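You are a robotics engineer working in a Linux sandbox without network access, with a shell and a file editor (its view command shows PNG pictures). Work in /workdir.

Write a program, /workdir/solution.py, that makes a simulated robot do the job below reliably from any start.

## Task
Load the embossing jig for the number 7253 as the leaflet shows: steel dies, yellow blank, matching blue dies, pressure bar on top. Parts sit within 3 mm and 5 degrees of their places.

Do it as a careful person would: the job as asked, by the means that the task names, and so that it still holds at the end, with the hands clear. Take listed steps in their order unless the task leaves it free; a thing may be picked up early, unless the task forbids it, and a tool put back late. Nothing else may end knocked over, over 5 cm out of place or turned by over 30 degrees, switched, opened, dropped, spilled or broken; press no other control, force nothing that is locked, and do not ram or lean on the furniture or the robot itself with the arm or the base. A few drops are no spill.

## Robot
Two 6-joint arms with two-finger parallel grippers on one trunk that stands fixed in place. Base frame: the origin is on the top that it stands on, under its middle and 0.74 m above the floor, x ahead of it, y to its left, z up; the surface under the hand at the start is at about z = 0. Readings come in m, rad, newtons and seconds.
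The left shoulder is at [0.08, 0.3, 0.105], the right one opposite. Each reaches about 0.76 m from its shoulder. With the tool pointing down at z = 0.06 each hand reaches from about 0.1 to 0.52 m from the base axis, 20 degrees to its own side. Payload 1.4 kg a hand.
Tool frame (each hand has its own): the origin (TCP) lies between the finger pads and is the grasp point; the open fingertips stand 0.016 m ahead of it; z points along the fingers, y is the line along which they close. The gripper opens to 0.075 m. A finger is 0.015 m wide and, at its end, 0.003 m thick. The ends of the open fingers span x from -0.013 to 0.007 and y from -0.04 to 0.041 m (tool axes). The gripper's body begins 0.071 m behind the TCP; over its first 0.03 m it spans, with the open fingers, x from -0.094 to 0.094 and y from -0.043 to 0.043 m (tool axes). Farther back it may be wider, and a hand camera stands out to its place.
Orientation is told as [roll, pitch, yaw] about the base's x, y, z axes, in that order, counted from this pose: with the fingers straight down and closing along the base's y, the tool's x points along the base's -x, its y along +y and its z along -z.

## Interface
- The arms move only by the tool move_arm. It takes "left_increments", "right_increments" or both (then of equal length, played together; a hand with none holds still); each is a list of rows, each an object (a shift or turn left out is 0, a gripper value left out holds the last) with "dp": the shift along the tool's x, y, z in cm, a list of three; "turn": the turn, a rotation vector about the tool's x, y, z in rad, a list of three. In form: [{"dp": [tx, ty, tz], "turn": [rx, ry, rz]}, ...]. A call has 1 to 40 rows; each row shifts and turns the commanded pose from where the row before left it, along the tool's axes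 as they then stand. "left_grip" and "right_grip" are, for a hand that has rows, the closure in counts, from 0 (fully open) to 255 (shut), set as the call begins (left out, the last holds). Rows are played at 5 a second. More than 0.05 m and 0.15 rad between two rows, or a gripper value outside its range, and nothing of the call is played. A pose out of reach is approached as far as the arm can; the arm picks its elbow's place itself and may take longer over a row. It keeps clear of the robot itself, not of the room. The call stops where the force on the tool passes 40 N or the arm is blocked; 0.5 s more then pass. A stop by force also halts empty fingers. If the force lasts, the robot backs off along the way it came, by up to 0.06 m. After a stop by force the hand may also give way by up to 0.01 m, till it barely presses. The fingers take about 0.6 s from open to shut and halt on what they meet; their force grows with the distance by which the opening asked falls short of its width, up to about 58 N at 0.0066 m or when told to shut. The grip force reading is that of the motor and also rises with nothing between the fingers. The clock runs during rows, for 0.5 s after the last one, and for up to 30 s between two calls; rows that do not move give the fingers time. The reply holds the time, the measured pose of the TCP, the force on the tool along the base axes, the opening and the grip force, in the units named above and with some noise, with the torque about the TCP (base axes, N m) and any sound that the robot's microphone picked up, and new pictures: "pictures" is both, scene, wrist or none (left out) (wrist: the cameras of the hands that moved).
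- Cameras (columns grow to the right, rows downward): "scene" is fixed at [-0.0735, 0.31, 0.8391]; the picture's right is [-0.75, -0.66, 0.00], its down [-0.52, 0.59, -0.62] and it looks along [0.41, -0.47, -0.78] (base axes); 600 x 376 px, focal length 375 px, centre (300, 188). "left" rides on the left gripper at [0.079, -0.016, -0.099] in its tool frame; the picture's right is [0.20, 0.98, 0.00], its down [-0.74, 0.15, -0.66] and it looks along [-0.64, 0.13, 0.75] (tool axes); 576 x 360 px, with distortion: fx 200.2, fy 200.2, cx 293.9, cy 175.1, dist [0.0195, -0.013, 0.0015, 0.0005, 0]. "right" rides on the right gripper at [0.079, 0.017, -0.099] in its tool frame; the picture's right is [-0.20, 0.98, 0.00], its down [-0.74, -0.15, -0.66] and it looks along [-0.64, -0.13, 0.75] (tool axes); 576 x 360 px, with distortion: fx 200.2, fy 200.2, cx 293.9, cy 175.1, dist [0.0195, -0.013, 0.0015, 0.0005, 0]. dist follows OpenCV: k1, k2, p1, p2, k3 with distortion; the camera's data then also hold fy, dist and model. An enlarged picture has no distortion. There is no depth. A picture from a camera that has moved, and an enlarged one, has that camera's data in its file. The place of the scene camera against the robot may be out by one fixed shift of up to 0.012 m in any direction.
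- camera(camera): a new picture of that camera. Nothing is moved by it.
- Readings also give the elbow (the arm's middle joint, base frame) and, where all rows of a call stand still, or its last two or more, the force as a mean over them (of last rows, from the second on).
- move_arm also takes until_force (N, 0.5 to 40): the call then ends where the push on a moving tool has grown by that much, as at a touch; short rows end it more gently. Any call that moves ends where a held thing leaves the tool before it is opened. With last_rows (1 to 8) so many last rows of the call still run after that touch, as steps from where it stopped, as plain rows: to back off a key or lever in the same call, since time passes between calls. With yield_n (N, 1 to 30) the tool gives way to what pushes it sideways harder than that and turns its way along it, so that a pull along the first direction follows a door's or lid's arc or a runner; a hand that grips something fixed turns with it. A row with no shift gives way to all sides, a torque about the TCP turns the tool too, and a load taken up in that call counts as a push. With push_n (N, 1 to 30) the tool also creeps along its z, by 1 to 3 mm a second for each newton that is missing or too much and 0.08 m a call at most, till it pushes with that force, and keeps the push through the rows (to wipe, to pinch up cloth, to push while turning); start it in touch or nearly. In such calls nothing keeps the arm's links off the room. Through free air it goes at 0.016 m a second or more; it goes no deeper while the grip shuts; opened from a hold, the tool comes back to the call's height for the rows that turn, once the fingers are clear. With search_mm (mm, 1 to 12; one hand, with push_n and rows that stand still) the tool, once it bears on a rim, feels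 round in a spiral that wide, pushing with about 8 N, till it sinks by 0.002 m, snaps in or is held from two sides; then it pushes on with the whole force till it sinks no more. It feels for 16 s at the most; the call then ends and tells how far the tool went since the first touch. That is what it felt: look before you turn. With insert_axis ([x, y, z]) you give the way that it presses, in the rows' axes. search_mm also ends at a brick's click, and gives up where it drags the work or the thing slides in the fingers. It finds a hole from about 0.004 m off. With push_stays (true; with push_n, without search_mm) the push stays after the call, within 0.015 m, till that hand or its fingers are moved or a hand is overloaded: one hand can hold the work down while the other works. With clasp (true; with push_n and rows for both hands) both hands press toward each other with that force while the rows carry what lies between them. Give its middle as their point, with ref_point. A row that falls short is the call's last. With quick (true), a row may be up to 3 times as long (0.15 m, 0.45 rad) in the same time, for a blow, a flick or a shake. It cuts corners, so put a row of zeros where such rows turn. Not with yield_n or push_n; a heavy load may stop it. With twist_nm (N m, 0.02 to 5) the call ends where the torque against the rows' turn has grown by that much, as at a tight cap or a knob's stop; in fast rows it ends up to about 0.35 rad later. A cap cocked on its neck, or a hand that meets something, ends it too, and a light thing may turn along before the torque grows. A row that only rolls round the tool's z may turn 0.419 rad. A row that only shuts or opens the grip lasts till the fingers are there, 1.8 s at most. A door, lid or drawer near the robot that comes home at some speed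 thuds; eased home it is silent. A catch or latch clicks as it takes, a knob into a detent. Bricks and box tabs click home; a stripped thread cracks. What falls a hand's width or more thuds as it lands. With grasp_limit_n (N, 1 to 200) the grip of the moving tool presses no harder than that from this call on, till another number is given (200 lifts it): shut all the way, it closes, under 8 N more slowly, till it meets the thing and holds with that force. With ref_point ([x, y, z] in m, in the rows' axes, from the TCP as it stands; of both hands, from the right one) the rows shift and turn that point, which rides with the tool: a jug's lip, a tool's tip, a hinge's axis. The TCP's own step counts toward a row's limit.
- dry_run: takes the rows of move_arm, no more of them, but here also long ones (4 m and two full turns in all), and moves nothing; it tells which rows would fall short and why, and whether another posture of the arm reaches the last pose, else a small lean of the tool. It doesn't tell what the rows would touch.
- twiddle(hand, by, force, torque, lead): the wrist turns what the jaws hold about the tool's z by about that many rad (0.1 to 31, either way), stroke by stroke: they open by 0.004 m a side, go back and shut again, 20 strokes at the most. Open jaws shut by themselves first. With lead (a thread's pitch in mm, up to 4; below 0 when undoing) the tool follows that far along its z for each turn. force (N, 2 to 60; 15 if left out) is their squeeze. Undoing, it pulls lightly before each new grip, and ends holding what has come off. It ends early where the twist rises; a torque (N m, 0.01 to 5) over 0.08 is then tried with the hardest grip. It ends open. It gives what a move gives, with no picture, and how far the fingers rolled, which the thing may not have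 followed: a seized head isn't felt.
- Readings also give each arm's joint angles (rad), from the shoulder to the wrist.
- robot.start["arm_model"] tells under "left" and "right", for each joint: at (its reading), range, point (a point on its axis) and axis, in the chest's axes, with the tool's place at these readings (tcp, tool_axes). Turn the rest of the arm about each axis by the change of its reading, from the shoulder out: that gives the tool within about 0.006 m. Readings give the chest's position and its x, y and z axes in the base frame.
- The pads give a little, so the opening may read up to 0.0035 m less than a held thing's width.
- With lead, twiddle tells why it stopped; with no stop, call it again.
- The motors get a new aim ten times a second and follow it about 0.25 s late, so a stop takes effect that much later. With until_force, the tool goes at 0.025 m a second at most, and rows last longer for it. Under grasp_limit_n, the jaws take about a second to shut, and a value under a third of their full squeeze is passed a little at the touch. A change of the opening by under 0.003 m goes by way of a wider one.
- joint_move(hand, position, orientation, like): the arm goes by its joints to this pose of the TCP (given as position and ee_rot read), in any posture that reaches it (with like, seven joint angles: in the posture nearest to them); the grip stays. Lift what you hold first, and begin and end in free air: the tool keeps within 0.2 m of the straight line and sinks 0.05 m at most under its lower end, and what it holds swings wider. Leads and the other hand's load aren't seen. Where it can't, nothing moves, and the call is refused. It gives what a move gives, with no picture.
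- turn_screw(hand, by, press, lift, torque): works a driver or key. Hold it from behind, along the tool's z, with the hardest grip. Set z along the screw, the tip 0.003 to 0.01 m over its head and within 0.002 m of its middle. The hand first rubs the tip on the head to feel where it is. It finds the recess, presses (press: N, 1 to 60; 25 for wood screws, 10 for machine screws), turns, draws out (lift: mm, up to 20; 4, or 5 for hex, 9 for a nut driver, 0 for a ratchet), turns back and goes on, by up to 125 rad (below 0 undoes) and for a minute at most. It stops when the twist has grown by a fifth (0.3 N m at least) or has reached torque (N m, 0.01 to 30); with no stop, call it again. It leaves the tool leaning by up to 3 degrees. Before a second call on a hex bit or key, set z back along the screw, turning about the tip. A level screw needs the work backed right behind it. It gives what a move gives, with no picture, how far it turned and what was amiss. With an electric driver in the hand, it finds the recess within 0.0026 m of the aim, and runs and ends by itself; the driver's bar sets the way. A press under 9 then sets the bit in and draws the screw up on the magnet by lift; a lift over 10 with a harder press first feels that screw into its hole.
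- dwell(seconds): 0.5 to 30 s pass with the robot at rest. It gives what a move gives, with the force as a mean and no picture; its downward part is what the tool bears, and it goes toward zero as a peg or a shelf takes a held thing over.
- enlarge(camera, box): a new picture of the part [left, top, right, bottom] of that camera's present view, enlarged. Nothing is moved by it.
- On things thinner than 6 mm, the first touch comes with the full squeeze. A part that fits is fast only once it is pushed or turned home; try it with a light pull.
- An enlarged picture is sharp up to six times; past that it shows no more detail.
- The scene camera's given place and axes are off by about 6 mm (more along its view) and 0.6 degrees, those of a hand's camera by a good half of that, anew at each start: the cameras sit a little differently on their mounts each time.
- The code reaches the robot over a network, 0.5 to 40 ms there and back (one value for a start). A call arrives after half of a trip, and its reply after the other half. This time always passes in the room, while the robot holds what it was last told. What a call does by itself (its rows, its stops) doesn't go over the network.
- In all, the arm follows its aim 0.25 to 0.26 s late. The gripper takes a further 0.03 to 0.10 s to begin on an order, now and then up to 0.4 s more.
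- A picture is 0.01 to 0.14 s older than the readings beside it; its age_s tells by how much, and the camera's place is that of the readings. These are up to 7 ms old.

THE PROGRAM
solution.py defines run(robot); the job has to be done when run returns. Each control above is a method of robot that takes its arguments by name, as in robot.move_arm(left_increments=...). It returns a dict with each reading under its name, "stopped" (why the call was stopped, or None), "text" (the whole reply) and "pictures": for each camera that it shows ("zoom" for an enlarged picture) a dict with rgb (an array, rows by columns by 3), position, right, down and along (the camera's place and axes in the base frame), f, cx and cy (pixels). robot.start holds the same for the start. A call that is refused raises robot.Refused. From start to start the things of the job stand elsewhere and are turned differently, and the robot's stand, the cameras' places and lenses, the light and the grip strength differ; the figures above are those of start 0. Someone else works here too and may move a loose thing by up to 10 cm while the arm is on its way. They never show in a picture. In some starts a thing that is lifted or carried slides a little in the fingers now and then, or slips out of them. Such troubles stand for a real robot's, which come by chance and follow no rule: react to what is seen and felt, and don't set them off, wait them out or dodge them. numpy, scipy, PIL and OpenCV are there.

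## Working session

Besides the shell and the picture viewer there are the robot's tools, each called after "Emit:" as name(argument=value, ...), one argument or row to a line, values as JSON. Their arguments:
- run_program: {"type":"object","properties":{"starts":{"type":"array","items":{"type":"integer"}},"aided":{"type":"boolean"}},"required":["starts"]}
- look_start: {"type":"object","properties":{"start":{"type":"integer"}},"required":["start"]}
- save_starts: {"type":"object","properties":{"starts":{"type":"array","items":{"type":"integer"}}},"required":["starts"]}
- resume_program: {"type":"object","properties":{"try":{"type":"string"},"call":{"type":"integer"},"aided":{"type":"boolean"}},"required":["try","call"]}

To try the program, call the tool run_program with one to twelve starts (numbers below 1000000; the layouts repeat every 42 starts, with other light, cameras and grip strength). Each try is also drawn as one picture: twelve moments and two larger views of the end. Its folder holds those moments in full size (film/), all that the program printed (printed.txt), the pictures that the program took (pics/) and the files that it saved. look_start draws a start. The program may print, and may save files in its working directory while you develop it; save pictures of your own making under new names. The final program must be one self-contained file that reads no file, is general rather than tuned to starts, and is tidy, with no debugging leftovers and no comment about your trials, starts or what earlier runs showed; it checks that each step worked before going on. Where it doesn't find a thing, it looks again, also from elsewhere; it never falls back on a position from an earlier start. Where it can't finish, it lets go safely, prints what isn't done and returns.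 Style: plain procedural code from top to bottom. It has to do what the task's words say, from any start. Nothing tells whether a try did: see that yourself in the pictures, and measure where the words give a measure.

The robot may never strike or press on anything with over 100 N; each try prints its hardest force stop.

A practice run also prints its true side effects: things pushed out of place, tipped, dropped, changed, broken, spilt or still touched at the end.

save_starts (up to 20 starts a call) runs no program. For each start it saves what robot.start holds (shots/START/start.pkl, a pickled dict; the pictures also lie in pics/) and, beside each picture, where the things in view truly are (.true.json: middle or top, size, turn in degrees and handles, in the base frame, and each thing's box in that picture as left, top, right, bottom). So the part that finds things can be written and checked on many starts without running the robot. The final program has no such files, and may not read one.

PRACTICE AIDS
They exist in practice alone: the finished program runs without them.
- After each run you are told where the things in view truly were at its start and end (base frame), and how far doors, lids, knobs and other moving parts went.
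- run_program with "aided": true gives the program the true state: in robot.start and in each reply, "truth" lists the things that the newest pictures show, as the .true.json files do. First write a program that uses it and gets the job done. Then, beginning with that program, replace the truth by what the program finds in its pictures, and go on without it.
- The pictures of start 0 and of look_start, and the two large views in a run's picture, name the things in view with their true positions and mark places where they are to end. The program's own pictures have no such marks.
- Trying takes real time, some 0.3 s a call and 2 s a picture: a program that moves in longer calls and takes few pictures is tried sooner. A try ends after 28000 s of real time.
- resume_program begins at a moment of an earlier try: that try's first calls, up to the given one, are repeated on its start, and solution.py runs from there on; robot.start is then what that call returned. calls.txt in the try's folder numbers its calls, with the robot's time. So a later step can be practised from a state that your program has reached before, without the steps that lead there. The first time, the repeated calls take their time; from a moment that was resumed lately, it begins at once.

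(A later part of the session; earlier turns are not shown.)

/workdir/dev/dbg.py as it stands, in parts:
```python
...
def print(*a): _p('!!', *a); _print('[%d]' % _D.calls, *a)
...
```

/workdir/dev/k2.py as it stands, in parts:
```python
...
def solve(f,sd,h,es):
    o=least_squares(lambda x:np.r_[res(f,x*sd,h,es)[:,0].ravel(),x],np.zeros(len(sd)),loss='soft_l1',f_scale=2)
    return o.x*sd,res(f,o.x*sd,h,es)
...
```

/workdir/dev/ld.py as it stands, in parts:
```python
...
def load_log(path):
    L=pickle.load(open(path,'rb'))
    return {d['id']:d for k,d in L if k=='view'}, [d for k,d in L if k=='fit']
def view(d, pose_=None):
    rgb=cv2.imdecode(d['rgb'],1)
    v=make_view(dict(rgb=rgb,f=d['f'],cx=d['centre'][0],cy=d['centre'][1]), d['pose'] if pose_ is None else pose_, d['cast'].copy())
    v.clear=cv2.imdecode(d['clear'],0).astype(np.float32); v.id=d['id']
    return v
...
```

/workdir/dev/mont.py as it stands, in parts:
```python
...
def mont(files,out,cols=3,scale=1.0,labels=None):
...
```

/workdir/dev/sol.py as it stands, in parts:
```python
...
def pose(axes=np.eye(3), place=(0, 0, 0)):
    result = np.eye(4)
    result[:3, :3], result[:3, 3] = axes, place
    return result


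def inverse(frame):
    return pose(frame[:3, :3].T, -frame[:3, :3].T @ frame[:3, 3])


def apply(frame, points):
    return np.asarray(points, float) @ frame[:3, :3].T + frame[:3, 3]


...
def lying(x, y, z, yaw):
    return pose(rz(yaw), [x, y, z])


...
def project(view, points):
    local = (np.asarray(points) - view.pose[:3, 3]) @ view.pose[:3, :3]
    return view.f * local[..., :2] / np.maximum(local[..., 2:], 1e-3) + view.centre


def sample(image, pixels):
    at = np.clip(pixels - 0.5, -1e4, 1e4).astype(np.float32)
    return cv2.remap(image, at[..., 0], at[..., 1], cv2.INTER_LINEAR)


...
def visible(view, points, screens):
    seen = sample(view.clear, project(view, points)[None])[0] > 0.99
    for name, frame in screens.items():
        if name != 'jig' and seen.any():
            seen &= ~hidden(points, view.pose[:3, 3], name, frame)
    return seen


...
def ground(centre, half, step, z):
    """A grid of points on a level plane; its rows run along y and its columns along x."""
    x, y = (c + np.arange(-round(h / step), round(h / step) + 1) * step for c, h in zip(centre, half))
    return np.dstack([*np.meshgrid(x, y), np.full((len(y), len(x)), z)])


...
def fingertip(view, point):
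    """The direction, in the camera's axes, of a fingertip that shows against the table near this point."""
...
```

```bash
cd /workdir/dev; cat src/f_run.py; cat dbg.py opt.py ed.py ld.py show.py
```

```text
# ---------------------------------------------------------------- picking up

ON_PINS = [0.004, 0.004, 0.004, 0.04, 0.04, 0.04]
# Where a part may have got to in the fingers: shifts along the tool's x and z, and a turn about its y.
SLIDES = [(-0.008, 0, 0), (0.008, 0, 0), (0, 0.005, 0)] + [(0, 0, turn) for turn in (-0.15, 0.15, -0.3, 0.3, -0.5, 0.5)]


def sight(bot, hand, name, first=False):
    """Measures a part from close by."""
    guess = bot.things[name]
    view = look(bot, hand, apply(guess, corners(name, 0.025 if first else 0.01)))
    spread, guesses = FALLEN if face_up(guess) != 3 else ON_TABLE if is_level(name, guess) else TUMBLED, [guess]
    if first:
        turns = range(-24, 25, 8) if kind_of(name) in DIES else range(-6, 7, 2)
        guesses = [best_match(view, [name], raised(guess, z), 0.035, turns)[2] for z in (0, -0.012, 0.012)]
    found = max([fit_around(bot, [view], name, frame, spread, 0.007 if first else 0.004, 1 - first) for frame in guesses],
                key=lambda found: found.quality)
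    if not (shows(view, name, found) if first else found.quality > 0.42):
        forget(bot, name)
        raise Trouble(f'the {name} does not lie where it was seen')
    frame, z = found.pose, rest_height(name) if found.pose[2, 3] > rest_height(name) / 2 else 0
    if first and is_level(name, frame) and face_up(frame) == 3 and name != 'bar':
        frame = learn(bot, hand, name, found, z)
    bot.things[name] = settled(name, frame, foot_of(name, frame)[2, 3]) if is_level(name, frame) else frame


def squared(name, held):
    """A part's pose in the tool's frame, set square and central between the pads, and how far it may be off that."""
    axis = held[:3, abs(held[1, :3]).argmax()]
    turn = np.cross(axis * np.sign(axis[1]), [0, 1, 0]) * ([0, 0, 1] if name == 'blank' else 1)
    axes, middle = rotation(turn) @ held[:3, :3], (held @ middle_of(name))[:3, 3]
    shifts = [0.04, 0.002, 0.012] if name == 'bar' else [0.006, 0.0007, 0.004]
    turns = [0.04 if name == 'blank' else 0.01, 0.08, 0.01]
    return (pose(axes, middle * [1, 0, 1]) @ inverse(middle_of(name)),
            np.sqrt(np.square([shifts, turns]) @ axes ** 2).ravel())


def check_hold(bot):
    """Gives the held part up for lost if the fingers have closed past its width."""
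    held = bot.held
    if held and opening(bot, held.hand) < min(held.span, SIZE[kind_of(held.name)][0]) - 0.008:
        bot.held, bot.things[held.name] = None, tool_pose(bot, held.hand) @ held.pose
        forget(bot, held.name)
        grip(bot, held.hand, OPEN if tool_pose(bot, held.hand)[2, 3] > 0.1 else held.span + 0.007)
        raise Trouble(f'the {held.name} has slipped out of the fingers')


def see_held(bot, view=None, pinned=False):
    """Measures how the part lies in the fingers; returns whether it could be made out."""
    check_hold(bot)
    held, tool = bot.held, tool_pose(bot, bot.held.hand)
    views = [view or look(bot, held.hand, apply(tool @ held.pose, corners(held.name, 0.015)))]
    if held.name == 'bar':
        holes, middle = apply(held.pose, [[0, y, SIZE['bar'][2]] for y, _ in HOLES['bar']]), held.pose[:3, 3]
        hole = holes[holes[:, 0].argmin()]
        views += [look(bot, held.hand, apply(tool, [point])) for point in (hole, middle + 0.6 * (middle - hole))]
    guess, spread = squared(held.name, held.pose)
    if pinned and held.name == 'bar':
        spread[1] = 0.0005
    best = fit(views, held.name, tool @ guess, spread, 0.006 if held.name == 'bar' else 0.004, pinned=pinned)
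    for x, z, turn in SLIDES if best.quality < 0.6 else []:
        slid = tool @ pose(ry(turn), [0 if pinned else x, 0, z]) @ guess
        found = fit(views, held.name, slid, spread, 0.005, pinned=pinned)
        best = found if found.quality > best.quality + 0.03 else best
    if best.quality > 0.35:
        held.pose = inverse(tool) @ best.pose
    return best.quality > 0.35


def push(bot, name, hand, stroke, shift):
    """Pushes a die along the table. The stroke goes in short steps, so that the arm learns the load."""
    planned = bot.things[name]
    park(bot, other_hand(hand))
    over = pose(stroke[0][:3, :3], (planned @ middle_of(name))[:3, 3] + [0, 0, 0.05] - 0.02 * stroke[0][:3, 0])
    travel(bot, hand, within_reach(bot, hand, shifted(over, -0.015 * over[:3, 2])), 0.0)
    sight(bot, hand, name, first=True)
    check_unmoved(bot, name, planned)
    stroke = [shifted(tool, (foot_of(name, bot.things[name]) - foot_of(name, planned))[:3, 3]) for tool in stroke]
    move(bot, hand, [within_reach(bot, hand, raised(stroke[0], 0.025))], step=0.008)
    lower(bot, hand, raised(stroke[0], 0.001), 0.005)
    bot.things[name] = shifted(bot.things[name], shift)
    forget(bot, name)
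    trim = bot.arms[hand].trim
    for tool in stroke[1:]:
        move(bot, hand, [raised(tool, -0.003)], step=0.003)
    bot.arms[hand].trim = trim
    move(bot, hand, [stroke[-2]], step=0.003)
    lift(bot, hand, 0.06)
    grip(bot, hand, OPEN)


def check_unmoved(bot, name, planned):
    if distance(bot.things[name], planned) > 0.03 or np.linalg.norm(turn_of(inverse(planned) @ bot.things[name])) > 0.2:
        raise Trouble(f'the {name} has been moved')


def approach(bot, hand, name, grasp):
    """Takes the hand over the part and looks at it."""
    planned = bot.things[name]
    bot.tried.append((name, hand, grasp))
    travel(bot, hand, viewpoint(bot, hand, name, grasp), grasp.wide)
    sight(bot, hand, name, first=True)
    check_unmoved(bot, name, planned)


def pick(bot, hand, name, grasp):
    def above(height):
        return bot.things[name] @ shifted(grasp.tool, height * grasp.up)

    if kind_of(name) not in DIES:
        travel(bot, hand, within_reach(bot, hand, above(0.035)))
        sight(bot, hand, name)
    for height in (0.018 if abs(face_up(bot.things[name])) == 3 else 0.03, 0.001, 0, 0):
        if tool_pose(bot, hand)[2, 3] < above(height)[2, 3] + 0.001:
            move(bot, hand, [above(height + 0.008)], step=0.005)
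        lower(bot, hand, above(height), 0.005, bot.things[name][:3, :3] @ grasp.up)
        sight(bot, hand, name)
        miss = (inverse(bot.things[name]) @ tool_pose(bot, hand) - grasp.tool)[:3, 3]
        high, aside = miss @ grasp.up, np.linalg.norm(np.cross(miss, grasp.up))
        if aside < 0.0035 and -0.003 < high < 0.0015:
            break
    if aside > 0.007 or abs(high) > 0.004:
        raise Trouble(f'the fingers have not got down beside the {name}')
    in_tool = inverse(tool_pose(bot, hand)) @ bot.things[name]
    if grasp.shallow:
        move(bot, hand, [above(-0.005)], step=0.002, rest=2, free=False)
    grip(bot, hand, 0.0, grasp_limit_n=30 if name == 'blank' else 200)
    if not grasp.span - 0.0045 < opening(bot, hand) < grasp.span + 0.003:
        grip(bot, hand, grasp.wide)
        raise Trouble(f'the fingers have missed the {name}')
    if name == 'blank' and is_level(name, bot.things[name]) and bot.things[name][2, 3] > BATTEN / 2:
        stamp(bot.floor, apply(bot.things[name], np.c_[rectangle(0.024, 0.16), np.zeros(4)]), BATTEN)
    bot.held = SimpleNamespace(name=name, hand=hand, pose=squared(name, in_tool)[0], span=grasp.span, tries=0)
    lift(bot, hand, 0.028)


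# ---------------------------------------------------------------- putting down

# Offsets, along the tool's x and y and in units of the part's play, for one attempt on the pins after another.
ATTEMPTS = [(0, 0), (0, 0), (1, 0), (-1, 0), (0, 0), (0, 0.8), (0, -0.8), (2, 0), (-2, 0)]


def let_go(bot, extra):
    """Opens the fingers by a little and takes them up and away."""
    held = bot.held
    move(bot, held.hand, [raised(tool_pose(bot, held.hand), -0.0005)], free=False)
    bot.things[held.name] = tool_pose(bot, held.hand) @ held.pose
    grip(bot, held.hand, opening(bot, held.hand) + extra)
    bot.held = None
    lift(bot, held.hand, 0.035)


def set_aside(bot):
    """Puts the held part on a free place of the table from which it can go on to the jig."""
    held, refused = bot.held, []
    _, tilted, rest = laying(held.name, held.pose)
    for place in resting_places(bot, held.hand, held.name, held.pose)[:200]:
        if len(refused) > 5:
            break
        if any(distance(place, other) < 0.06 for other in refused):
            continue
        tool = place @ tilted @ inverse(held.pose)
        path = route(bot, held.hand, tool_pose(bot, held.hand), raised(tool, 0.035), held.span, held.name, held.pose)
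        refused.append(place)
        if not path or not clear_of_robot(bot, held.hand, path + [tool]):
            continue
        travel(bot, held.hand, path[-1])
        see_held(bot)
        tool = place @ tilted @ inverse(held.pose)
        lower(bot, held.hand, raised(tool, 0.01), 0.009)
        sink(bot, held.hand, raised(tool, -0.008))
        if tool_pose(bot, held.hand)[2, 3] > tool[2, 3] + 0.01:
            lift(bot, held.hand, 0.03)
            continue
        let_go(bot, 0.016)
        bot.things[held.name] = settled(held.name, bot.things[held.name] @ inverse(tilted) @ rest, 0)
        return
    raise Trouble(f'there is no free place for the {held.name}')


def see_work(bot, hand, name, frame, doubt):
    """Measures the jig, with a part at this pose on or over it; returns the view of the part."""
    views = [look(bot, hand, apply(frame, corners(name, 0.018))),
             look(bot, hand, apply(bot.things['jig'], corners('jig', 0.015)))]
    bot.things[name] = frame
    found = fit_around(bot, views, 'jig', bot.things['jig'], [0.015, 0.015, 0.006, 0.02, 0.02, 0.04], doubt)
    if found.quality < 0.45:
        forget(bot, 'jig')
        raise Trouble('the jig does not stand where it was seen')
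    bot.things['jig'] = learn(bot, hand, 'jig', found, FEET) if doubt > 0.005 else found.pose
    views[0].pose = tool_pose(bot, hand) @ bot.arms[hand].mount
    return views[0]


def ends_in_jig(bot, name, frame):
    """Where the holes of a part at this pose, or the blank's edges by the outer pins, lie in the jig's frame."""
    ends = [(x, y, 0) for y in (0.08, -0.08) for x in (0.0225, -0.0225)]
    return apply(inverse(bot.things['jig']) @ frame, ends if name == 'blank' else [(0, y, 0) for y, _ in HOLES[kind_of(name)]])


def see_both(bot, doubt=0.004, pinned=False):
    """Measures the jig and the held part; returns the heights of the part's two ends in the jig's frame."""
    check_hold(bot)
    held = bot.held
    if not see_held(bot, see_work(bot, held.hand, held.name, tool_pose(bot, held.hand) @ held.pose, doubt), pinned):
        raise Trouble(f'the {held.name} cannot be made out in the fingers')
    return ends_in_jig(bot, held.name, tool_pose(bot, held.hand) @ held.pose)[:, 2].reshape(2, -1).min(1)


def pass_tops(bot, slot, top):
    """Steers the held part by sight past the tops of the pins or posts at this height."""
    held = bot.held
    name, hand, play_of = held.name, held.hand, [0.0011 if kind_of(held.name) in DIES else 0.0022, 0.0011]
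    for attempt in ATTEMPTS:
        offset = pose(place=tool_pose(bot, hand)[:3, :2] @ np.multiply(attempt, play_of) * [1, 1, 0])
        lower(bot, hand, offset @ over_slot(bot, name, slot, held.pose, top + 0.008), 0.003)
        see_both(bot)
        lower(bot, hand, offset @ over_slot(bot, name, slot, held.pose, top + 0.002), 0.002)
        move(bot, hand, [offset @ over_slot(bot, name, slot, held.pose, top - 0.008)], step=0.002, rest=2, free=False)
        height = see_both(bot, pinned=True).max()
        if height < top - 0.0035:
            return
        lift(bot, hand, top + HOVER - height)
    raise Trouble(f'the {name} does not find its way over the pins')


def insert(bot, slot):
    """Brings the held part over its pins, lowers it to its seat and lets go."""
    held = bot.held
    travel(bot, held.hand, over_slot(bot, held.name, slot, held.pose))
    see_both(bot, 0.012)
    if slot_for(bot, held.hand, held.name, held.pose, 0.01) is None:
        raise Trouble(f'the {held.name} has turned too far in the fingers')
    for top in tops_for(held.name):
        pass_tops(bot, slot, top)
    for short in (0.003, 0.005, 0.008):
        sink(bot, held.hand, over_slot(bot, held.name, slot, held.pose, slot[2, 3] - 0.001))
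        if see_both(bot, pinned=True).mean() < slot[2, 3] + short + 0.003 * (held.name == 'blank'):
            return let_go(bot, 0.007)
        move(bot, held.hand, [raised(tool_pose(bot, held.hand), 0.003)], step=0.002, free=False)
    raise Trouble(f'the {held.name} sticks on the pins')


def sits(bot, hand, name):
    """Whether a part is seen to sit in its place; if so, it is noted as loaded."""
    slot = min(slots(name), key=lambda slot: abs(wrap(yaw_of(inverse(bot.things[name]) @ bot.things['jig'] @ slot))))
    if distance(bot.things[name], bot.things['jig'] @ slot) > 0.02:
        return False
    view = see_work(bot, hand, name, bot.things[name], 0.008)
    found = max((fit_thing(bot, [view], name, guess, ON_PINS, 0.006, pinned=True)
                 for guess in (bot.things[name], bot.things['jig'] @ slot)), key=lambda found: found.quality)
    off = ends_in_jig(bot, name, found.pose) - ends_in_jig(bot, name, bot.things['jig'] @ slot)
    if found.quality < 0.35 or abs(off).max() > (0.0035 if kind_of(name) in DIES else 0.007):
        return False
    bot.loaded[name] = slot
    del bot.things[name]
    return True


# ---------------------------------------------------------------- the job

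def back_off(bot):
    """After a trouble: takes a hand that is low up and away."""
    try:
        check_hold(bot)
    except Trouble as trouble:
        print(f'{trouble}.'.capitalize())
    for hand in HANDS:
        if not bot.arms[hand].parked and tool_pose(bot, hand)[2, 3] < 0.1:
            lift(bot, hand, min(0.12 - tool_pose(bot, hand)[2, 3], 0.06))


def try_loading(bot, name, goes):
    """One go at taking a part toward its place in the jig; returns whether it sits there."""
    find(bot, 'jig')
    if not bot.held:
        find(bot, name)
        choice = choose_grasp(bot, name)
        awkward = choice is None or (goes < 7 and radius_of(choice[0], bot.things[name]) > FAR)
        stroke = choose_push(bot, name) if awkward and kind_of(name) in DIES else None
        if stroke:
            push(bot, name, *stroke)
            return False
        if choice is None:
            forget(bot, name)
            raise Trouble(f'no hand can take the {name} where it lies')
        hand, grasp = choice
        approach(bot, hand, name, grasp)
        if sits(bot, hand, name):
            return True
        pick(bot, hand, name, grasp)
    hand, bot.held.tries = bot.held.hand, bot.held.tries + 1
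    place = slot_for(bot, hand, name, bot.held.pose) if see_held(bot) and bot.held.tries < 4 else None
    if place is None:
        set_aside(bot)
        return False
    insert(bot, place[1])
    if sits(bot, hand, name):
        return True
    forget(bot, name)
    raise Trouble(f'the {name} does not sit in its place')


def attempt(bot, step, *arguments):
    """Runs a step and returns its result; after a trouble it backs off and returns None."""
    try:
        return step(bot, *arguments)
    except (Trouble, bot.robot.Refused) as trouble:
        print(f'{trouble}.'.capitalize())
    if step is not back_off:
        attempt(bot, back_off)
    return None


def load(bot, name):
    return any(attempt(bot, try_loading, name, goes) for goes in range(18))


def put_down_anywhere(bot):
    held = bot.held
    sink(bot, held.hand, raised(tool_pose(bot, held.hand), -0.01 - (tool_pose(bot, held.hand) @ held.pose)[2, 3]))
    let_go(bot, 0.016)


def run(robot):
    bot = new_bot(robot)
    if any(attempt(bot, survey) for _ in range(3)):
        for name in ORDER:
            if not load(bot, name):
                break
    for step in (set_aside, put_down_anywhere):
        if bot.held:
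            attempt(bot, step)
    for hand in HANDS:
        attempt(bot, park, hand)
    missing = [name for name in ORDER if name not in bot.loaded]
    print('Not done: ' + ', '.join(missing) + '.' if missing else 'The jig is loaded.')


# ======================= development wrapper =======================
import pickle as _pk, time as _tm, traceback as _tb, os as _os, sys as _sys
np.set_printoptions(precision=1, suppress=True, linewidth=170)
BUDGET = 1500
_D = SimpleNamespace(calls=0, c0=0, n=0, bot=None, t0=_tm.time(), truth={}, log=[])
_print = print
def _p(*a):
    with open('dbg.txt', 'a') as f: _print('[%3d %4.0f]' % (_D.calls, _tm.time() - _D.t0), *a, file=f)
def print(*a): _p('!!', *a); _print('[%d]' % _D.calls, *a)
def _fmt(T): return '%s r%s y%.1f' % (1000 * T[:3, 3], np.degrees([-T[1, 2], T[0, 2]]), np.degrees(yaw_of(T)))
class _R:
    def __init__(s, r): s.r = r; s.start = r.start; s.Refused = r.Refused
    def __getattr__(s, k):
        f = getattr(s.r, k)
        def g(**a):
            if _D.calls - _D.c0 > BUDGET: _p('BUDGET'); raise SystemExit
            _D.calls += 1; o = f(**a)
            if o.get('truth'): _D.last_truth = o['truth']
            if k == 'dry_run' and 'short' in o['text']: _p('dry', o['text'][:200])
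            if k == 'move_arm' and ('sound' in o['text'] or 'short' in o['text'] or o['stopped']): _p('MOVE', o['stopped'], [l for l in o['text'].split('\n') if 'sound' in l or 'short' in l or 'stopped' in l])
            return o
        return g
_play = play
def play(bot, hand, rows, width=None, **o):
    try: _play(bot, hand, rows, width, **o)
    finally: _D.log.append(('move', dict(id=_D.calls, hand=hand, rows=len(rows), cmd=joints_for(hand, bot.arms[hand].command), q=read_joints(bot, hand), F=bot.reading[hand + '_contact_force'], w=opening(bot, hand), t=bot.reading['time_s'], by=_sys._getframe(2).f_code.co_name)))
_look = look
def look(bot, camera, points=None):
    v = _look(bot, camera, points); v.id = _D.calls; v.camera = camera
    d = dict(vars(v)); d.pop('maps'); d['rgb'] = cv2.imencode('.jpg', v.rgb.astype(np.uint8), [cv2.IMWRITE_JPEG_QUALITY, 98, cv2.IMWRITE_JPEG_SAMPLING_FACTOR, cv2.IMWRITE_JPEG_SAMPLING_FACTOR_444])[1]; d['clear'] = cv2.imencode('.png', v.clear.astype(np.uint8))[1]
    d['truth'] = getattr(_D, 'last_truth', None); d['cast'] = bot.lenses[camera].cast.copy()
    if camera in HANDS: d.update(tool=tool_pose(bot, camera), q=read_joints(bot, camera), side=bot.arms[camera].side.copy(), width=opening(bot, camera))
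    _D.log.append(('view', d)); return v
_fit = fit
def fit(views, name, guess, spread, doubt, riders={}, screens={}, pinned=False):
    f = _fit(views, name, guess, spread, doubt, riders, screens, pinned)
    _D.log.append(('fit', dict(views=[v.id for v in views], poses=[v.pose.copy() for v in views], name=name, guess=guess, spread=spread, doubt=doubt, riders=dict(riders), screens=dict(screens), pose=f.pose, quality=f.quality, by=[n for n in (_sys._getframe(i).f_code.co_name for i in (2, 3, 4, 5)) if n not in ('fit_thing', 'fit_around', '<listcomp>')][0], error=getattr(f, 'error', None))))
    if VERBOSE > 1: _p('   fit', name, 'q%.2f' % f.quality, getattr(f, 'count', 0), _fmt(f.pose), 'moved', 1000 * (f.pose - guess)[:3, 3])
    return f
_KIND = {'steel': 'steel die', 'blue': 'nylon die', 'blank': 'plate blank', 'bar': 'pressure bar', 'jig': 'embossing jig'}
def _true(name, T):
    t = getattr(_D, 'last_truth', None)
    if isinstance(t, dict): t = t.get('things')
    c = [x for x in t or [] if x['name'] == _KIND[kind_of(name)]]
    if not c: return ''
    x = min(c, key=lambda x: np.linalg.norm(np.array(x['centre']) - T[:3, 3]))
    return 'TRUE[%d %d z%d y%d t%d]' % (1000 * x['centre'][0], 1000 * x['centre'][1], 1000 * x['foot_top_z'][0], x['yaw'], x['tilt'])
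def _wrap(name, after):
    f = globals()[name]
    def g(*a, **k):
        r = f(*a, **k); after(r, *a, **k); return r
    globals()[name] = g
VERBOSE = 1
_wrap('find_mount', lambda r, b, h: _p('mount', h, 1000 * b.arms[h].mount[:3, 3]))
_wrap('calibrate', lambda r, b, h: _p('calib', h, np.degrees(b.model[11 * HANDS.index(h):][:8]), 1000 * arm_shift(b.model, h), _fmt(b.things['jig'])))
_wrap('choose_grasp', lambda r, b, n: r and _p('GRASP', n, r[0], 'cost %.1f span %.0f' % (r[1].cost, r[1].span * 1000), 'z-axis', 100 * r[1].tool[:3, 2], 'at', _fmt(b.things[n])))
_wrap('choose_push', lambda r, b, n: r and _p('PUSH', n, r[0], 'z-axis', 100 * r[1][0][:3, 2], 'x', 100 * r[1][0][:3, 0], 'n', len(r[1]), 'shift', 1000 * r[2], 'at', _fmt(b.things[n])))
_wrap('see_held', lambda r, b, v=None, p=0: None if v is not None else _p(' held', 1000 * b.held.pose[:3, 3], 'n', np.round(100 * b.held.pose[:3, 2]), r, 'w%.1f' % (1000 * opening(b, b.held.hand))))
def _both(r, b, d=0, pinned=0):
    T = inverse(b.things['jig']) @ tool_pose(b, b.held.hand) @ b.held.pose
    s = min(slots(b.held.name), key=lambda s: np.linalg.norm(s[:2, :2] - T[:2, :2])); fs = [e for k, e in _D.log[-60:] if k == 'fit' and e['views'][0] >= _D.calls - 3]
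    _p(' both z', 1000 * r, 'rel', _fmt(inverse(s) @ T), 'q', *['%.2f' % max(e['quality'] for e in fs if e['name'] == n) for n in ('jig', b.held.name)], 'Fz %.0f' % b.reading[b.held.hand + '_contact_force'][2], 'in', 1000 * b.held.pose[:3, 3], _true(b.held.name, tool_pose(b, b.held.hand) @ b.held.pose))
_wrap('see_both', _both)
_wrap('sight', lambda r, b, h, n, first=False: _p(' sight', _fmt(b.things[n]), _true(n, b.things[n]), 'tool', 1000 * (inverse(b.things[n]) @ tool_pose(b, h))[:3, 3], 'q%.2f' % _D.log[-1][1]['quality']))
_wrap('set_aside', lambda r, b: _p(' aside'))
_wrap('sits', lambda r, b, h, n: r and _p('SEATED', n, _fmt(inverse(b.things['jig'] @ b.loaded[n]) @ max(_D.log[-2:], key=lambda e: e[1]['quality'])[1]['pose']), 'q%.2f' % _D.log[-1][1]['quality'], 'jig', _fmt(b.things['jig']), _true('jig', b.things['jig'])))
_wrap('search_near', lambda r, b, c, n, *a: _p(' NEAR', c, n, *((_fmt(b.things[n]), 'tilt %.0f' % np.degrees(tilt_of(b.things[n])), _true(n, b.things[n])) if n in b.things else ('none', _true(n, b.traces[n]))), 'q%.2f' % _D.log[-1][1]['quality']))
def _state(bot, tag):
    d = dict(vars(bot)); d['robot'] = None; d['reading'] = {k: v for k, v in bot.reading.items() if k != 'pictures'}; d['tried'] = []
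    _pk.dump((d, _D.calls), open('state_%s.pkl' % tag.replace(' ', ''), 'wb'))
_wrap('new_bot', lambda r, x: setattr(_D, 'bot', r))
def _after_survey(r, b):
    for n, T in b.things.items(): _p('  thing', n, _fmt(T)) if VERBOSE > 0 else None
    _p('survey found', len(b.things)); cv2.imwrite('floor.png', np.clip(obstacles(b, [], 0) * 2500, 0, 255).astype(np.uint8).T[::-1, ::-1])
_wrap('survey', _after_survey)
_load = load
def load(bot, name):
    if name in bot.loaded: return True
    if STOP == name: raise SystemExit
    _state(bot, name); _p('=== LOAD', name, 'call', _D.calls); return _load(bot, name)
_run = run
RESUME = None; STOP = None
def run(robot):
    global new_bot, survey
    robot = _R(robot); _D.t0 = _tm.time()
    if RESUME:
        d, _D.calls = _pk.load(open(RESUME, 'rb')); bot = SimpleNamespace(**d); bot.robot = robot; _D.bot = bot; _D.c0 = _D.calls
        new_bot = lambda r: bot; survey = lambda b: True
    try: _run(robot)
    except SystemExit: pass
    except Exception: print(_tb.format_exc())
    _p('end'); _state(_D.bot, 'end'); _pk.dump(_D.log, open('log.pkl', 'wb'))
VERBOSE=1; STOP=None; BUDGET=1600
def sub(p,*pairs):
    s=open('/workdir/dev/'+p).read()
    for a,b in zip(pairs[::2],pairs[1::2]):
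        assert a in s,(p,a)
        s=s.replace(a,b)
    open('/workdir/dev/'+p,'w').write(s)
def cut(p,a,b,new):
    s=open('/workdir/dev/'+p).read(); i=s.index(a); j=s.index(b,i) if b else len(s)
    open('/workdir/dev/'+p,'w').write(s[:i]+new+s[j:])
import pickle, cv2, numpy as np, sol
from sol import *
np.set_printoptions(precision=1, suppress=True, linewidth=170)
def fmt(T): return '%s r%s y%.1f' % (1000 * T[:3, 3], np.degrees([-T[1, 2], T[0, 2]]), np.degrees(yaw_of(T)))
def load_log(path):
    L=pickle.load(open(path,'rb'))
    return {d['id']:d for k,d in L if k=='view'}, [d for k,d in L if k=='fit']
def view(d, pose_=None):
    rgb=cv2.imdecode(d['rgb'],1)
    v=make_view(dict(rgb=rgb,f=d['f'],cx=d['centre'][0],cy=d['centre'][1]), d['pose'] if pose_ is None else pose_, d['cast'].copy())
    v.clear=cv2.imdecode(d['clear'],0).astype(np.float32); v.id=d['id']
    return v
def draw(v,name=None,frame=None,riders={},scale=1,mask=True,screens={}):
    im=cv2.resize(v.rgb[...,::-1].astype(np.uint8),None,fx=scale,fy=scale,interpolation=cv2.INTER_CUBIC)
    if mask:
        c=cv2.findContours((cv2.resize(v.clear,None,fx=scale,fy=scale)<0.5).astype(np.uint8),cv2.RETR_LIST,cv2.CHAIN_APPROX_SIMPLE)[0]
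        cv2.drawContours(im,c,-1,(255,0,255),1)
    if name:
        for piece,where in {name:frame,**{p:frame@s for p,s in riders.items()}}.items():
            for pts,t,n,col,rule in edges(piece,where,v.pose[:3,3],piece!=name):
                if not len(pts): continue
                for p in project(v,apply(where,pts)):
                    if abs(p).max()<1e4: cv2.circle(im,(int(p[0]*scale*16-8),int(p[1]*scale*16-8)),12,{'rim':(0,0,255),'foot':(0,255,255),'crease':(255,255,0),'hole':(0,255,0),'pin':(255,0,255)}[rule],-1,cv2.LINE_AA,4)
    return im
def remask(v,d):
    v.clear=np.ones_like(v.clear); v.clear[:3], v.clear[-3:], v.clear[:, :3], v.clear[:, -3:] = 0, 0, 0, 0
    if 'tool' in d: cover_hand(v, v.pose@inverse(d['pose'])@d['tool'], d['width'])
    return v
from ld import *
from mont import mont
import sys
# show.py cols scale run:start:view[:name] ...
ims=[];lab=[];cache={}
for a in sys.argv[3:]:
    r,s,i,*n=a.split(':')
    if (r,s) not in cache: cache[r,s]=load_log(f'../runs/{r}_start{s}/log.pkl')
    V,F=cache[r,s]; i=int(i)
    while i not in V: i-=1
    fs=[f for f in F if i in f['views'] and (not n or f['name'].startswith(n[0]))]
    v=view(V[i]); sc=float(sys.argv[2])
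    if fs:
        last=[f for f in fs if f['name']==fs[-1]['name'] and f['by']==fs[-1]['by']]
        f=max(last,key=lambda f:f['quality']) if last[-1]['by']!='identify' else last[-1]
        v.pose=f['poses'][f['views'].index(i)]
        ims.append(draw(v,f['name'],f['pose'],f['riders'],scale=sc)); lab.append(f"{r}:{s}:{i} {f['name']} q{f['quality']:.2f} {f['by']}")
    else: ims.append(draw(v,scale=sc)); lab.append(f'{r}:{s}:{i}')
mont(ims,'o1.png',int(sys.argv[1]),1,lab)
```

```bash
cd /workdir/dev; sed -n '/^def facing/,/^def visible/p' src/b_vision.py | head -80; sed -n '/^def route/,/^def way_to/p' src/d_plan.py; cat mont.py; ls ../runs | tail -40; ls ../shots | head -50
```

```text
def facing(name, eye):
    """1 if an eye in a thing's frame has a fair view of its top, -1 if of its underside, else 0."""
    slope = unit(eye - middle_of(name)[:3, 3])[2]
    return int(np.sign(slope)) * (abs(slope) > 0.3)


def edges(name, frame, eye, pinned):
    """What a thing shows to an eye, in its frame: (points, tangents, normals away from the colour, colour, rule)."""
    kind, face, eye = kind_of(name), face_up(frame), apply(inverse(frame), eye)
    lines, foot, side = outlines(name, face), stance(name, face)[0], facing(name, eye)
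    found = [(apply(foot, points), tangents @ foot[:3, :3].T, normals @ foot[:3, :3].T, colour, rule)
             for points, tangents, normals, colour, rule in body_edges(name, face, apply(inverse(foot), eye))]
    if kind == 'jig':
        found.append(flat_edge(*lines['stripe'], 'yellow', 'rim'))
    for cut in ['holes'] * (kind in HOLES and not pinned) + ['digit'] * (kind == 'blue') if side else []:
        found.append(flat_edge(lines[cut][0] * [1, 1, side > 0], lines[cut][1], COLOUR[kind], 'hole'))
    if kind == 'steel' and face == 3:
        points, normals = lines['digit']
        far = ((eye - points) * normals).sum(1) < 0.1 * eye[2]
        found.append(flat_edge(points[far], normals[far], 'white', 'rim'))
    return found


def hidden(points, eye, name, frame):
    """Which points a part at this frame hides from the eye."""
    box = corners(name, 0.0015)
    start, end = apply(inverse(frame), points), apply(inverse(frame), eye)
    times = (np.array([box.min(0), box.max(0) + [0, 0, 0.001]])[:, None] - start) / (end - start + 1e-9)
    return np.maximum(times.min(0).max(1), 0) < np.minimum(times.max(0).min(1), 1)


def seek(view, pixels, normals, colour, rule, reach):
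    """How far along its normal each edge lies in the picture, and how sure that is."""
    steps = np.arange(-np.ceil(reach) - 4, np.ceil(reach) + 4.01, 0.5)
    at = pixels[:, None] + normals[:, None] * steps[None, :, None]
    rgb, member = sample(view.rgb, at), sample(view.maps[colour], at)
    inner, outer, light = member[:, 3:-13], member[:, 13:-3], rgb.mean(2) + 8
    slope, drop = np.linalg.norm(rgb[:, 9:-7] - rgb[:, 7:-9], axis=2), np.log(light[:, 4:-12] / light[:, 12:-4])
    if rule == 'hole':
        likely = np.maximum(inner, ramp(drop, 0.5, 1) * 0.6) * ramp(drop, 0.05, 0.3)
    elif rule == 'crease':
        likely = inner * ramp(abs(drop), 0.03, 0.2)
    elif (colour, rule) == ('grey', 'foot'):
        likely = ramp(-drop, 0.05, 0.3) * (1 - outer)
    else:
        likely = inner * (1 - outer)
    if reach < 3.5 and rule in ('rim', 'foot'):
        likely = np.maximum(likely, 0.4)
    steps, contrast = steps[8:-8], slope / (light[:, 8:-8] + 20)
    peak = np.zeros(slope.shape, bool)
    peak[:, 1:-1] = (slope[:, 1:-1] >= slope[:, :-2]) & (slope[:, 1:-1] > slope[:, 2:]) & (contrast[:, 1:-1] > 0.03)
    score = peak * likely * np.sqrt(np.minimum(contrast, 0.5)) * np.exp(-0.7 * (steps / reach) ** 2)
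    row, best = np.arange(len(score)), np.clip(score.argmax(1), 2, len(steps) - 3)
    hump = np.stack([slope[row, best + d] for d in range(-2, 3)], 1)
    hump = np.maximum(hump - 0.5 * hump[:, 2:3], 0) + 1e-9
    sure = (score[row, best] > 0) * likely[row, best] * ramp(contrast[row, best], 0.02, 0.12)
    return steps[best] + 0.5 * hump @ np.arange(-2, 3) / hump.sum(1), sure


def visible(view, points, screens):
def route(bot, hand, start, goal, width, name=None, held=None):
    """Poses that take the hand, and a part held level, over the obstacles and no higher; None if there is no way."""
    load = np.zeros((0, 3)) if name is None else apply(held, part_points(name))
    swing = by_joints(hand, joints_for(hand, start), joints_for(hand, goal))
    if name is not None and tilt_of(goal @ held) < 0.1:
        swing = [levelled(frame, held) for frame in swing]
    for margin, aside in ((0.02, 0.012), (0.012, 0.008), (0.005, 0.004)):
        heights = obstacles(bot, [name], aside)
        for widest in (1.0, 0.48, 0.42, 0.36, 0.3, 0.24):
            arc = [at_radius(hand, frame, np.clip(radius_of(hand, frame), 0.17, widest)) for frame in swing]
            path = [start] + between(start, arc[0], 0.012, 0.1) + arc[1:] + between(arc[-1], goal, 0.012, 0.1)
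            z = np.array([frame[2, 3] for frame in path])
            lowest = z + margin - [clearance(heights, np.vstack([hand_points(hand, frame, width), apply(frame, load)]))
                                   for frame in path]
            lifts = np.maximum(upper_hull(lowest) - z, 0)
            path = [raised(frame, lift) for frame, lift in zip(path, lifts)]
            if max(lifts[0], lifts[-1]) < 0.07 and all(leeway(bot, hand, frame) > 0.012 for frame in path[1:]):
                return path + [goal]
    return None


def thinned(path, step):
    """The path with poses about a step apart, slower and with a halt at either end."""
    kept = [path[0], path[0]]
    for i, frame in enumerate(path[1:-2], 1):
        stride = step * min(1, 0.3 + 0.15 * min(i, len(path) - 2 - i))
        if distance(kept[-1], frame) > stride or np.linalg.norm(turn_of(inverse(kept[-1]) @ frame)) > 3.5 * stride:
            kept.append(frame)
    return kept + [path[-2], path[-2], path[-1]]


def clear_of_robot(bot, hand, path):
    """Whether the robot itself lets the arm follow a path, even a little nearer to its base."""
    path = [path[i] for i in np.unique(np.linspace(0, len(path) - 1, 20).astype(int))]
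    path = [at_radius(hand, frame, radius_of(hand, frame) - 0.012 * (radius_of(hand, frame) < 0.17))
            for frame in path if radius_of(hand, frame) < 0.5]
    poses = [bot.arms[hand].command] + [forward(hand, motor_joints(bot, hand, frame)) for frame in path]
    rows = [row_to(a, b) for a, b in zip(poses, poses[1:])]
    return not rows or 'fall short' not in bot.robot.dry_run(**{hand + '_increments': rows})['text']


def drawn_in(base, roll=0.0):
    """A high posture close to the arm's base."""
    return np.array([base, -0.45, 1.75, 1.45, 0, roll])


def way_to(bot, hand, goal, width):
import sys,cv2,numpy as np
def mont(files,out,cols=3,scale=1.0,labels=None):
    ims=[cv2.imread(f) if isinstance(f,str) else f for f in files]
    ims=[cv2.resize(i,None,fx=scale,fy=scale,interpolation=cv2.INTER_AREA if scale<1 else cv2.INTER_CUBIC) for i in ims]
    h=max(i.shape[0] for i in ims);w=max(i.shape[1] for i in ims)
    rows=(len(ims)+cols-1)//cols
    M=np.zeros((rows*h,cols*w,3),np.uint8)
    for k,i in enumerate(ims):
        r,c=divmod(k,cols); M[r*h:r*h+i.shape[0],c*w:c*w+i.shape[1]]=i
        t=labels[k] if labels else (files[k][-28:] if isinstance(files[k],str) else str(k))
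        cv2.putText(M,t,(c*w+3,r*h+12),0,0.4,(0,255,255),1)
    cv2.imwrite(out,M)
if __name__=='__main__':
    mont(sys.argv[4:],sys.argv[1],int(sys.argv[2]),float(sys.argv[3]))
016_start6
017_start10
018_start10
019_start10
020_start0
020_start1
020_start10
020_start17
020_start2
020_start3
020_start5
020_start7
021_start10
021_start11
021_start15
021_start16
021_start17
021_start20
021_start21
021_start4
021_start5
021_start7
022_start20
023_start21
024_start21
025_start21
026_start21
027_start21
028_start11
028_start12
028_start17
028_start20
028_start21
028_start25
028_start26
028_start27
028_start28
028_start6
028_start8
028_start9
0
1
10
11
12
13
14
15
16
17
18
19
2
20
21
22
23
24
25
26
27
28
29
3
30
31
4
5
6
7
8
9
```

```bash
cd /workdir/dev; cat > z10.py <<'EOF'
from ld import *
import glob
def amt(v,frame,riders):
    out=[]
    for fr in (frame, frame@lying(0,0,0,np.pi)):
        pts=apply(fr,ground((0,-0.045),(0.094,0.002),0.002,0.016).reshape(-1,3))
        seen=visible(v,pts,{n:frame@s for n,s in riders.items()})
        out.append((sample(v.maps['yellow'],project(v,pts)[None])[0]*seen).mean())
    return out
for r in sorted(glob.glob('../runs/028_*')+glob.glob('../runs/021_*')):
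    V,F=load_log(r+'/log.pkl'); s=r[8:]+' '
    seen=set()
    for f in F:
        if f['name']=='jig' and f['by'] in('scan','calibrate') and f['quality']>0.55:
            v=view(V[f['views'][0]],f['poses'][0]); a=amt(v,f['pose'],f['riders'])
            s+='%s%.2f:%.2f/%.2f '%(f['by'][0],f['quality'],*a)
    print(s)
EOF
python z10.py
```

```text
021_start10 s0.95:0.69/0.00 s0.77:0.00/0.68 c0.86:0.54/0.00 c0.86:0.43/0.00 c0.98:0.38/0.00 c0.82:0.47/0.00 c0.83:0.57/0.00 c0.90:0.58/0.00 c0.63:0.57/0.00 c0.94:0.75/0.00 
021_start11 s0.86:0.50/0.00 s0.75:0.00/0.48 c0.89:0.64/0.00 c0.94:0.34/0.00 c0.93:0.61/0.00 c0.96:0.60/0.00 c0.96:0.53/0.00 c0.94:0.69/0.00 c0.83:0.83/0.00 c0.87:0.86/0.00 
021_start15 s0.78:0.00/0.74 s0.93:0.75/0.00 c0.95:0.67/0.00 c0.92:0.65/0.00 c0.91:0.53/0.00 c0.89:0.44/0.00 c0.91:0.72/0.00 c0.99:0.49/0.00 c0.89:0.68/0.00 c0.87:0.53/0.00 
021_start16 s0.59:0.00/0.58 s0.86:0.59/0.00 c0.91:0.67/0.00 c0.97:0.79/0.00 c0.79:0.61/0.00 c0.78:0.56/0.00 c0.87:0.61/0.00 c0.84:0.27/0.00 c0.94:0.69/0.00 c0.94:0.30/0.00 
021_start17 s0.88:0.78/0.00 s0.75:0.00/0.78 c0.82:0.70/0.00 c0.86:0.43/0.00 c0.76:0.66/0.00 c0.81:0.74/0.00 c0.88:0.54/0.00 c0.97:0.50/0.00 c0.87:0.52/0.00 c0.91:0.42/0.00 
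021_start20 s0.57:0.00/0.41 s0.90:0.41/0.00 c0.91:0.38/0.00 c0.91:0.58/0.00 c0.86:0.57/0.00 c0.94:0.36/0.00 c0.89:0.43/0.00 c0.97:0.33/0.00 c0.97:0.43/0.00 c0.94:0.50/0.00 
021_start21 s0.71:0.00/0.60 s0.91:0.60/0.00 c0.96:0.41/0.00 c0.93:0.31/0.00 c0.99:0.65/0.00 c0.82:0.43/0.00 c0.92:0.76/0.00 c0.95:0.69/0.00 c0.78:0.39/0.00 c0.81:0.42/0.00 
021_start4 s0.92:0.28/0.00 s0.67:0.00/0.00 c0.85:0.15/0.00 c0.87:0.39/0.00 c0.90:0.25/0.00 c0.57:0.03/0.00 c0.81:0.03/0.00 c0.82:0.24/0.00 c0.86:0.15/0.00 c0.86:0.42/0.00 c0.77:0.31/0.00 
021_start5 s0.76:0.00/0.67 s0.92:0.69/0.00 c0.89:0.60/0.00 c0.92:0.64/0.00 c0.87:0.51/0.00 c0.90:0.54/0.00 c0.91:0.73/0.00 c1.00:0.72/0.00 c0.95:0.61/0.00 c0.98:0.65/0.00 
021_start7 s0.76:0.00/0.58 s0.91:0.58/0.00 c0.93:0.52/0.00 c1.00:0.55/0.00 c0.87:0.54/0.00 c0.94:0.51/0.00 c0.99:0.28/0.00 c0.98:0.40/0.00 c0.98:0.29/0.00 c0.94:0.20/0.00 
028_start11 s0.87:0.46/0.00 s0.75:0.00/0.44 c0.89:0.63/0.00 c0.96:0.32/0.00 c0.93:0.61/0.00 c0.93:0.60/0.00 c0.95:0.52/0.00 c0.94:0.68/0.00 c0.84:0.82/0.00 c0.86:0.85/0.00 
028_start12 s0.71:0.00/0.70 s0.89:0.70/0.00 c0.90:0.73/0.00 c0.99:0.71/0.00 c0.93:0.60/0.00 c0.97:0.64/0.00 c0.91:0.71/0.00 c0.97:0.60/0.00 c0.96:0.54/0.00 c1.00:0.65/0.00 
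028_start17 s0.89:0.78/0.00 s0.75:0.00/0.79 c0.82:0.69/0.00 c0.73:0.39/0.00 c0.78:0.59/0.00 c0.82:0.74/0.00 c0.90:0.54/0.00 c0.97:0.48/0.00 c0.88:0.51/0.00 c0.92:0.42/0.00 
028_start20 s0.58:0.00/0.44 s0.92:0.44/0.00 c0.91:0.42/0.00 c0.96:0.59/0.00 c0.88:0.57/0.00 c0.93:0.40/0.00 c0.88:0.48/0.00 c0.96:0.37/0.00 c0.94:0.45/0.00 c0.94:0.54/0.00 
028_start21 s0.67:0.00/0.62 s0.91:0.63/0.00 c0.97:0.37/0.00 c0.94:0.33/0.00 c0.99:0.67/0.00 c0.83:0.42/0.00 c0.92:0.77/0.00 c0.95:0.72/0.00 c0.79:0.39/0.00 c0.83:0.44/0.00 
028_start25 s0.73:0.00/0.73 s0.89:0.72/0.00 c0.89:0.68/0.00 c0.98:0.64/0.00 c0.85:0.50/0.00 c0.96:0.62/0.00 c0.90:0.71/0.00 c0.98:0.67/0.00 c0.96:0.63/0.00 c0.99:0.71/0.00 
028_start26 s0.64:0.00/0.06 s0.59:0.05/0.00 c0.86:0.00/0.88 c0.87:0.00/0.95 c0.68:0.00/0.65 c0.69:0.00/0.62 c0.82:0.00/0.74 c0.78:0.00/0.44 c0.81:0.00/0.78 c0.73:0.00/0.30 
028_start27 s0.76:0.00/0.22 s0.83:0.23/0.00 c0.90:0.12/0.00 c0.79:0.36/0.00 c0.85:0.26/0.00 c0.96:0.21/0.00 c0.95:0.12/0.00 c0.91:0.04/0.00 c0.91:0.02/0.00 c0.93:0.03/0.00 
028_start28 s0.75:0.71/0.00 c0.92:0.92/0.00 c0.99:0.90/0.00 c0.64:0.60/0.00 c0.90:0.67/0.00 c0.85:0.66/0.00 c0.97:0.46/0.00 c0.80:0.33/0.00 
028_start6 s0.84:0.78/0.00 s0.72:0.00/0.72 c0.92:0.93/0.00 c0.97:0.90/0.00 c0.89:0.65/0.00 c0.86:0.71/0.00 c0.91:0.77/0.00 c0.99:0.66/0.00 c0.90:0.53/0.00 c0.91:0.45/0.00 
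028_start8 s0.62:0.00/0.71 s0.90:0.71/0.00 c0.93:0.71/0.00 c0.93:0.75/0.00 c0.84:0.72/0.00 c0.99:0.66/0.00 c0.89:0.58/0.00 c0.84:0.57/0.00 c0.87:0.54/0.00 c0.91:0.46/0.00 
028_start9 s0.73:0.62/0.00 c0.89:0.79/0.00 c0.94:0.69/0.00 c0.81:0.62/0.00 c0.99:0.66/0.00 c0.92:0.72/0.00 c0.99:0.61/0.00 c0.96:0.64/0.00 c0.99:0.72/0.00 
```

```bash
cd /workdir/dev; cat > z11.py <<'EOF'
from ld import *
import glob
from mont import mont
def ft(view, point):
    size = int(0.016 * view.f / np.linalg.norm(point - view.pose[:3, 3]))
    left, top = np.maximum(project(view, point) - size, 0).astype(int)
    window = np.s_[top:top + 2 * size, left:left + 2 * size]
    table, warmth = view.maps['table'][window] > 0.5, view.rgb[window][..., 0] - view.rgb[window][..., 2]
    if table.mean() < 0.4: return 'notable %.2f'%table.mean(), view.rgb[window]
    cool = cv2.resize(warmth, None, fx=4, fy=4, interpolation=cv2.INTER_CUBIC) < 0.55 * np.median(warmth[table])
    labels = cv2.connectedComponents(cool.astype(np.uint8))[1]
    m=labels == 1 + np.bincount(labels[-1], minlength=2)[1:].argmax()
    rows, columns = np.nonzero(m)
    millimetre = size / 4
    widths = [np.sum(rows == rows.min(initial=10000) + int(depth * millimetre)) / millimetre for depth in (1, 4, 7)]
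    im=cv2.resize(view.rgb[window][...,::-1].astype(np.uint8),None,fx=4,fy=4,interpolation=cv2.INTER_CUBIC)
    cv2.drawContours(im,cv2.findContours(m.astype(np.uint8),cv2.RETR_LIST,cv2.CHAIN_APPROX_SIMPLE)[0],-1,(0,255,0),1)
    return '%.1f %.1f %.1f'%tuple(widths), im
ims=[];lab=[]
for r,cam in (('028_start9','right'),('028_start28','left'),('021_start17','left'),('021_start17','right'),('028_start6','left')):
    V,F=load_log('../runs/'+r+'/log.pkl'); n=0
    for i,d in V.items():
        if d['camera']=='scene': break
        if d['camera']!=cam: continue
        v=view(d); rays={}
        tips={s:np.array([0.006,s*(d['width']/2+0.002),0.013]) for s in (-1,1)}
        mount=inverse(d['tool'])@d['pose']
        o=[]
        for s,tip in tips.items():
            t,im=ft(v,apply(d['tool'],tip)); o.append(t)
            ray=fingertip(v,apply(d['tool'],tip))
            if ray is not None: rays[s]=np.eye(3)-np.outer(*[mount[:3,:3]@ray]*2)
            if n<2: ims.append(cv2.resize(im.astype(np.uint8),(240,240))); lab.append(r[4:]+cam[0]+' '+t)
        n+=1
        pl=np.linalg.solve(sum(rays.values()), sum(rays[s]@tips[s] for s in rays))-mount[:3,3] if len(rays)==2 else None
        print(r,cam,i,o,None if pl is None else 1000*pl)
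mont(ims,'o1.png',4,1,lab)
EOF
python z11.py
```

```text
028_start9 right 7 ['4.0 7.4 10.7', '3.7 6.6 9.2'] None
028_start9 right 9 ['3.9 7.4 10.7', '3.1 6.4 8.9'] [-4.8 -1.3 -0.4]
028_start9 right 11 ['4.0 7.4 10.7', 'notable 0.17'] None
028_start9 right 13 ['4.1 10.0 20.1', '3.8 6.6 9.1'] None
028_start9 right 15 ['4.0 7.3 10.8', '3.8 6.8 9.6'] None
028_start9 right 17 ['3.9 7.4 10.7', 'notable 0.24'] None
028_start9 right 19 ['3.8 7.3 11.0', '3.8 6.6 9.4'] [-4.3 -1.  -0.9]
028_start28 left 3 ['4.0 6.9 9.5', '4.2 15.7 18.0'] None
028_start28 left 5 ['3.8 6.9 9.5', '4.0 7.5 10.8'] None
028_start28 left 7 ['13.3 13.4 12.6', '19.6 29.1 30.2'] None
028_start28 left 9 ['3.7 6.7 9.3', '4.0 7.4 10.9'] None
028_start28 left 11 ['3.8 6.8 9.5', '4.2 7.5 11.0'] None
028_start28 left 13 ['3.8 6.8 9.5', '4.1 7.5 11.0'] None
028_start28 left 15 ['3.8 6.8 9.4', '4.0 7.3 10.8'] None
021_start17 left 3 ['6.8 18.9 23.6', '28.1 27.7 27.0'] None
021_start17 left 5 ['3.8 6.6 9.2', '4.0 7.4 10.8'] None
021_start17 left 7 ['3.8 6.6 9.2', '4.1 18.4 23.5'] None
021_start17 left 9 ['3.7 12.5 19.1', 'notable 0.21'] None
021_start17 left 11 ['3.8 6.6 9.1', '4.1 7.5 10.9'] None
021_start17 left 13 ['3.8 6.7 9.2', '4.1 7.6 11.0'] None
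021_start17 left 15 ['3.7 8.3 9.1', '4.2 7.5 11.0'] None
021_start17 right 19 ['3.9 7.3 10.2', 'notable 0.04'] None
021_start17 right 21 ['3.9 7.2 10.4', 'notable 0.38'] None
021_start17 right 23 ['4.1 7.3 10.4', '3.8 6.4 9.0'] None
028_start6 left 3 ['4.0 7.0 9.7', '4.0 9.8 14.2'] None
028_start6 left 5 ['3.9 6.9 9.7', '4.1 7.2 10.3'] None
028_start6 left 7 ['6.8 12.6 13.0', '4.2 7.1 10.1'] None
028_start6 left 9 ['3.9 6.9 9.6', '11.1 15.6 20.0'] None
028_start6 left 11 ['3.9 6.9 9.7', '3.9 7.1 10.2'] [-1.7  7.   0.3]
```

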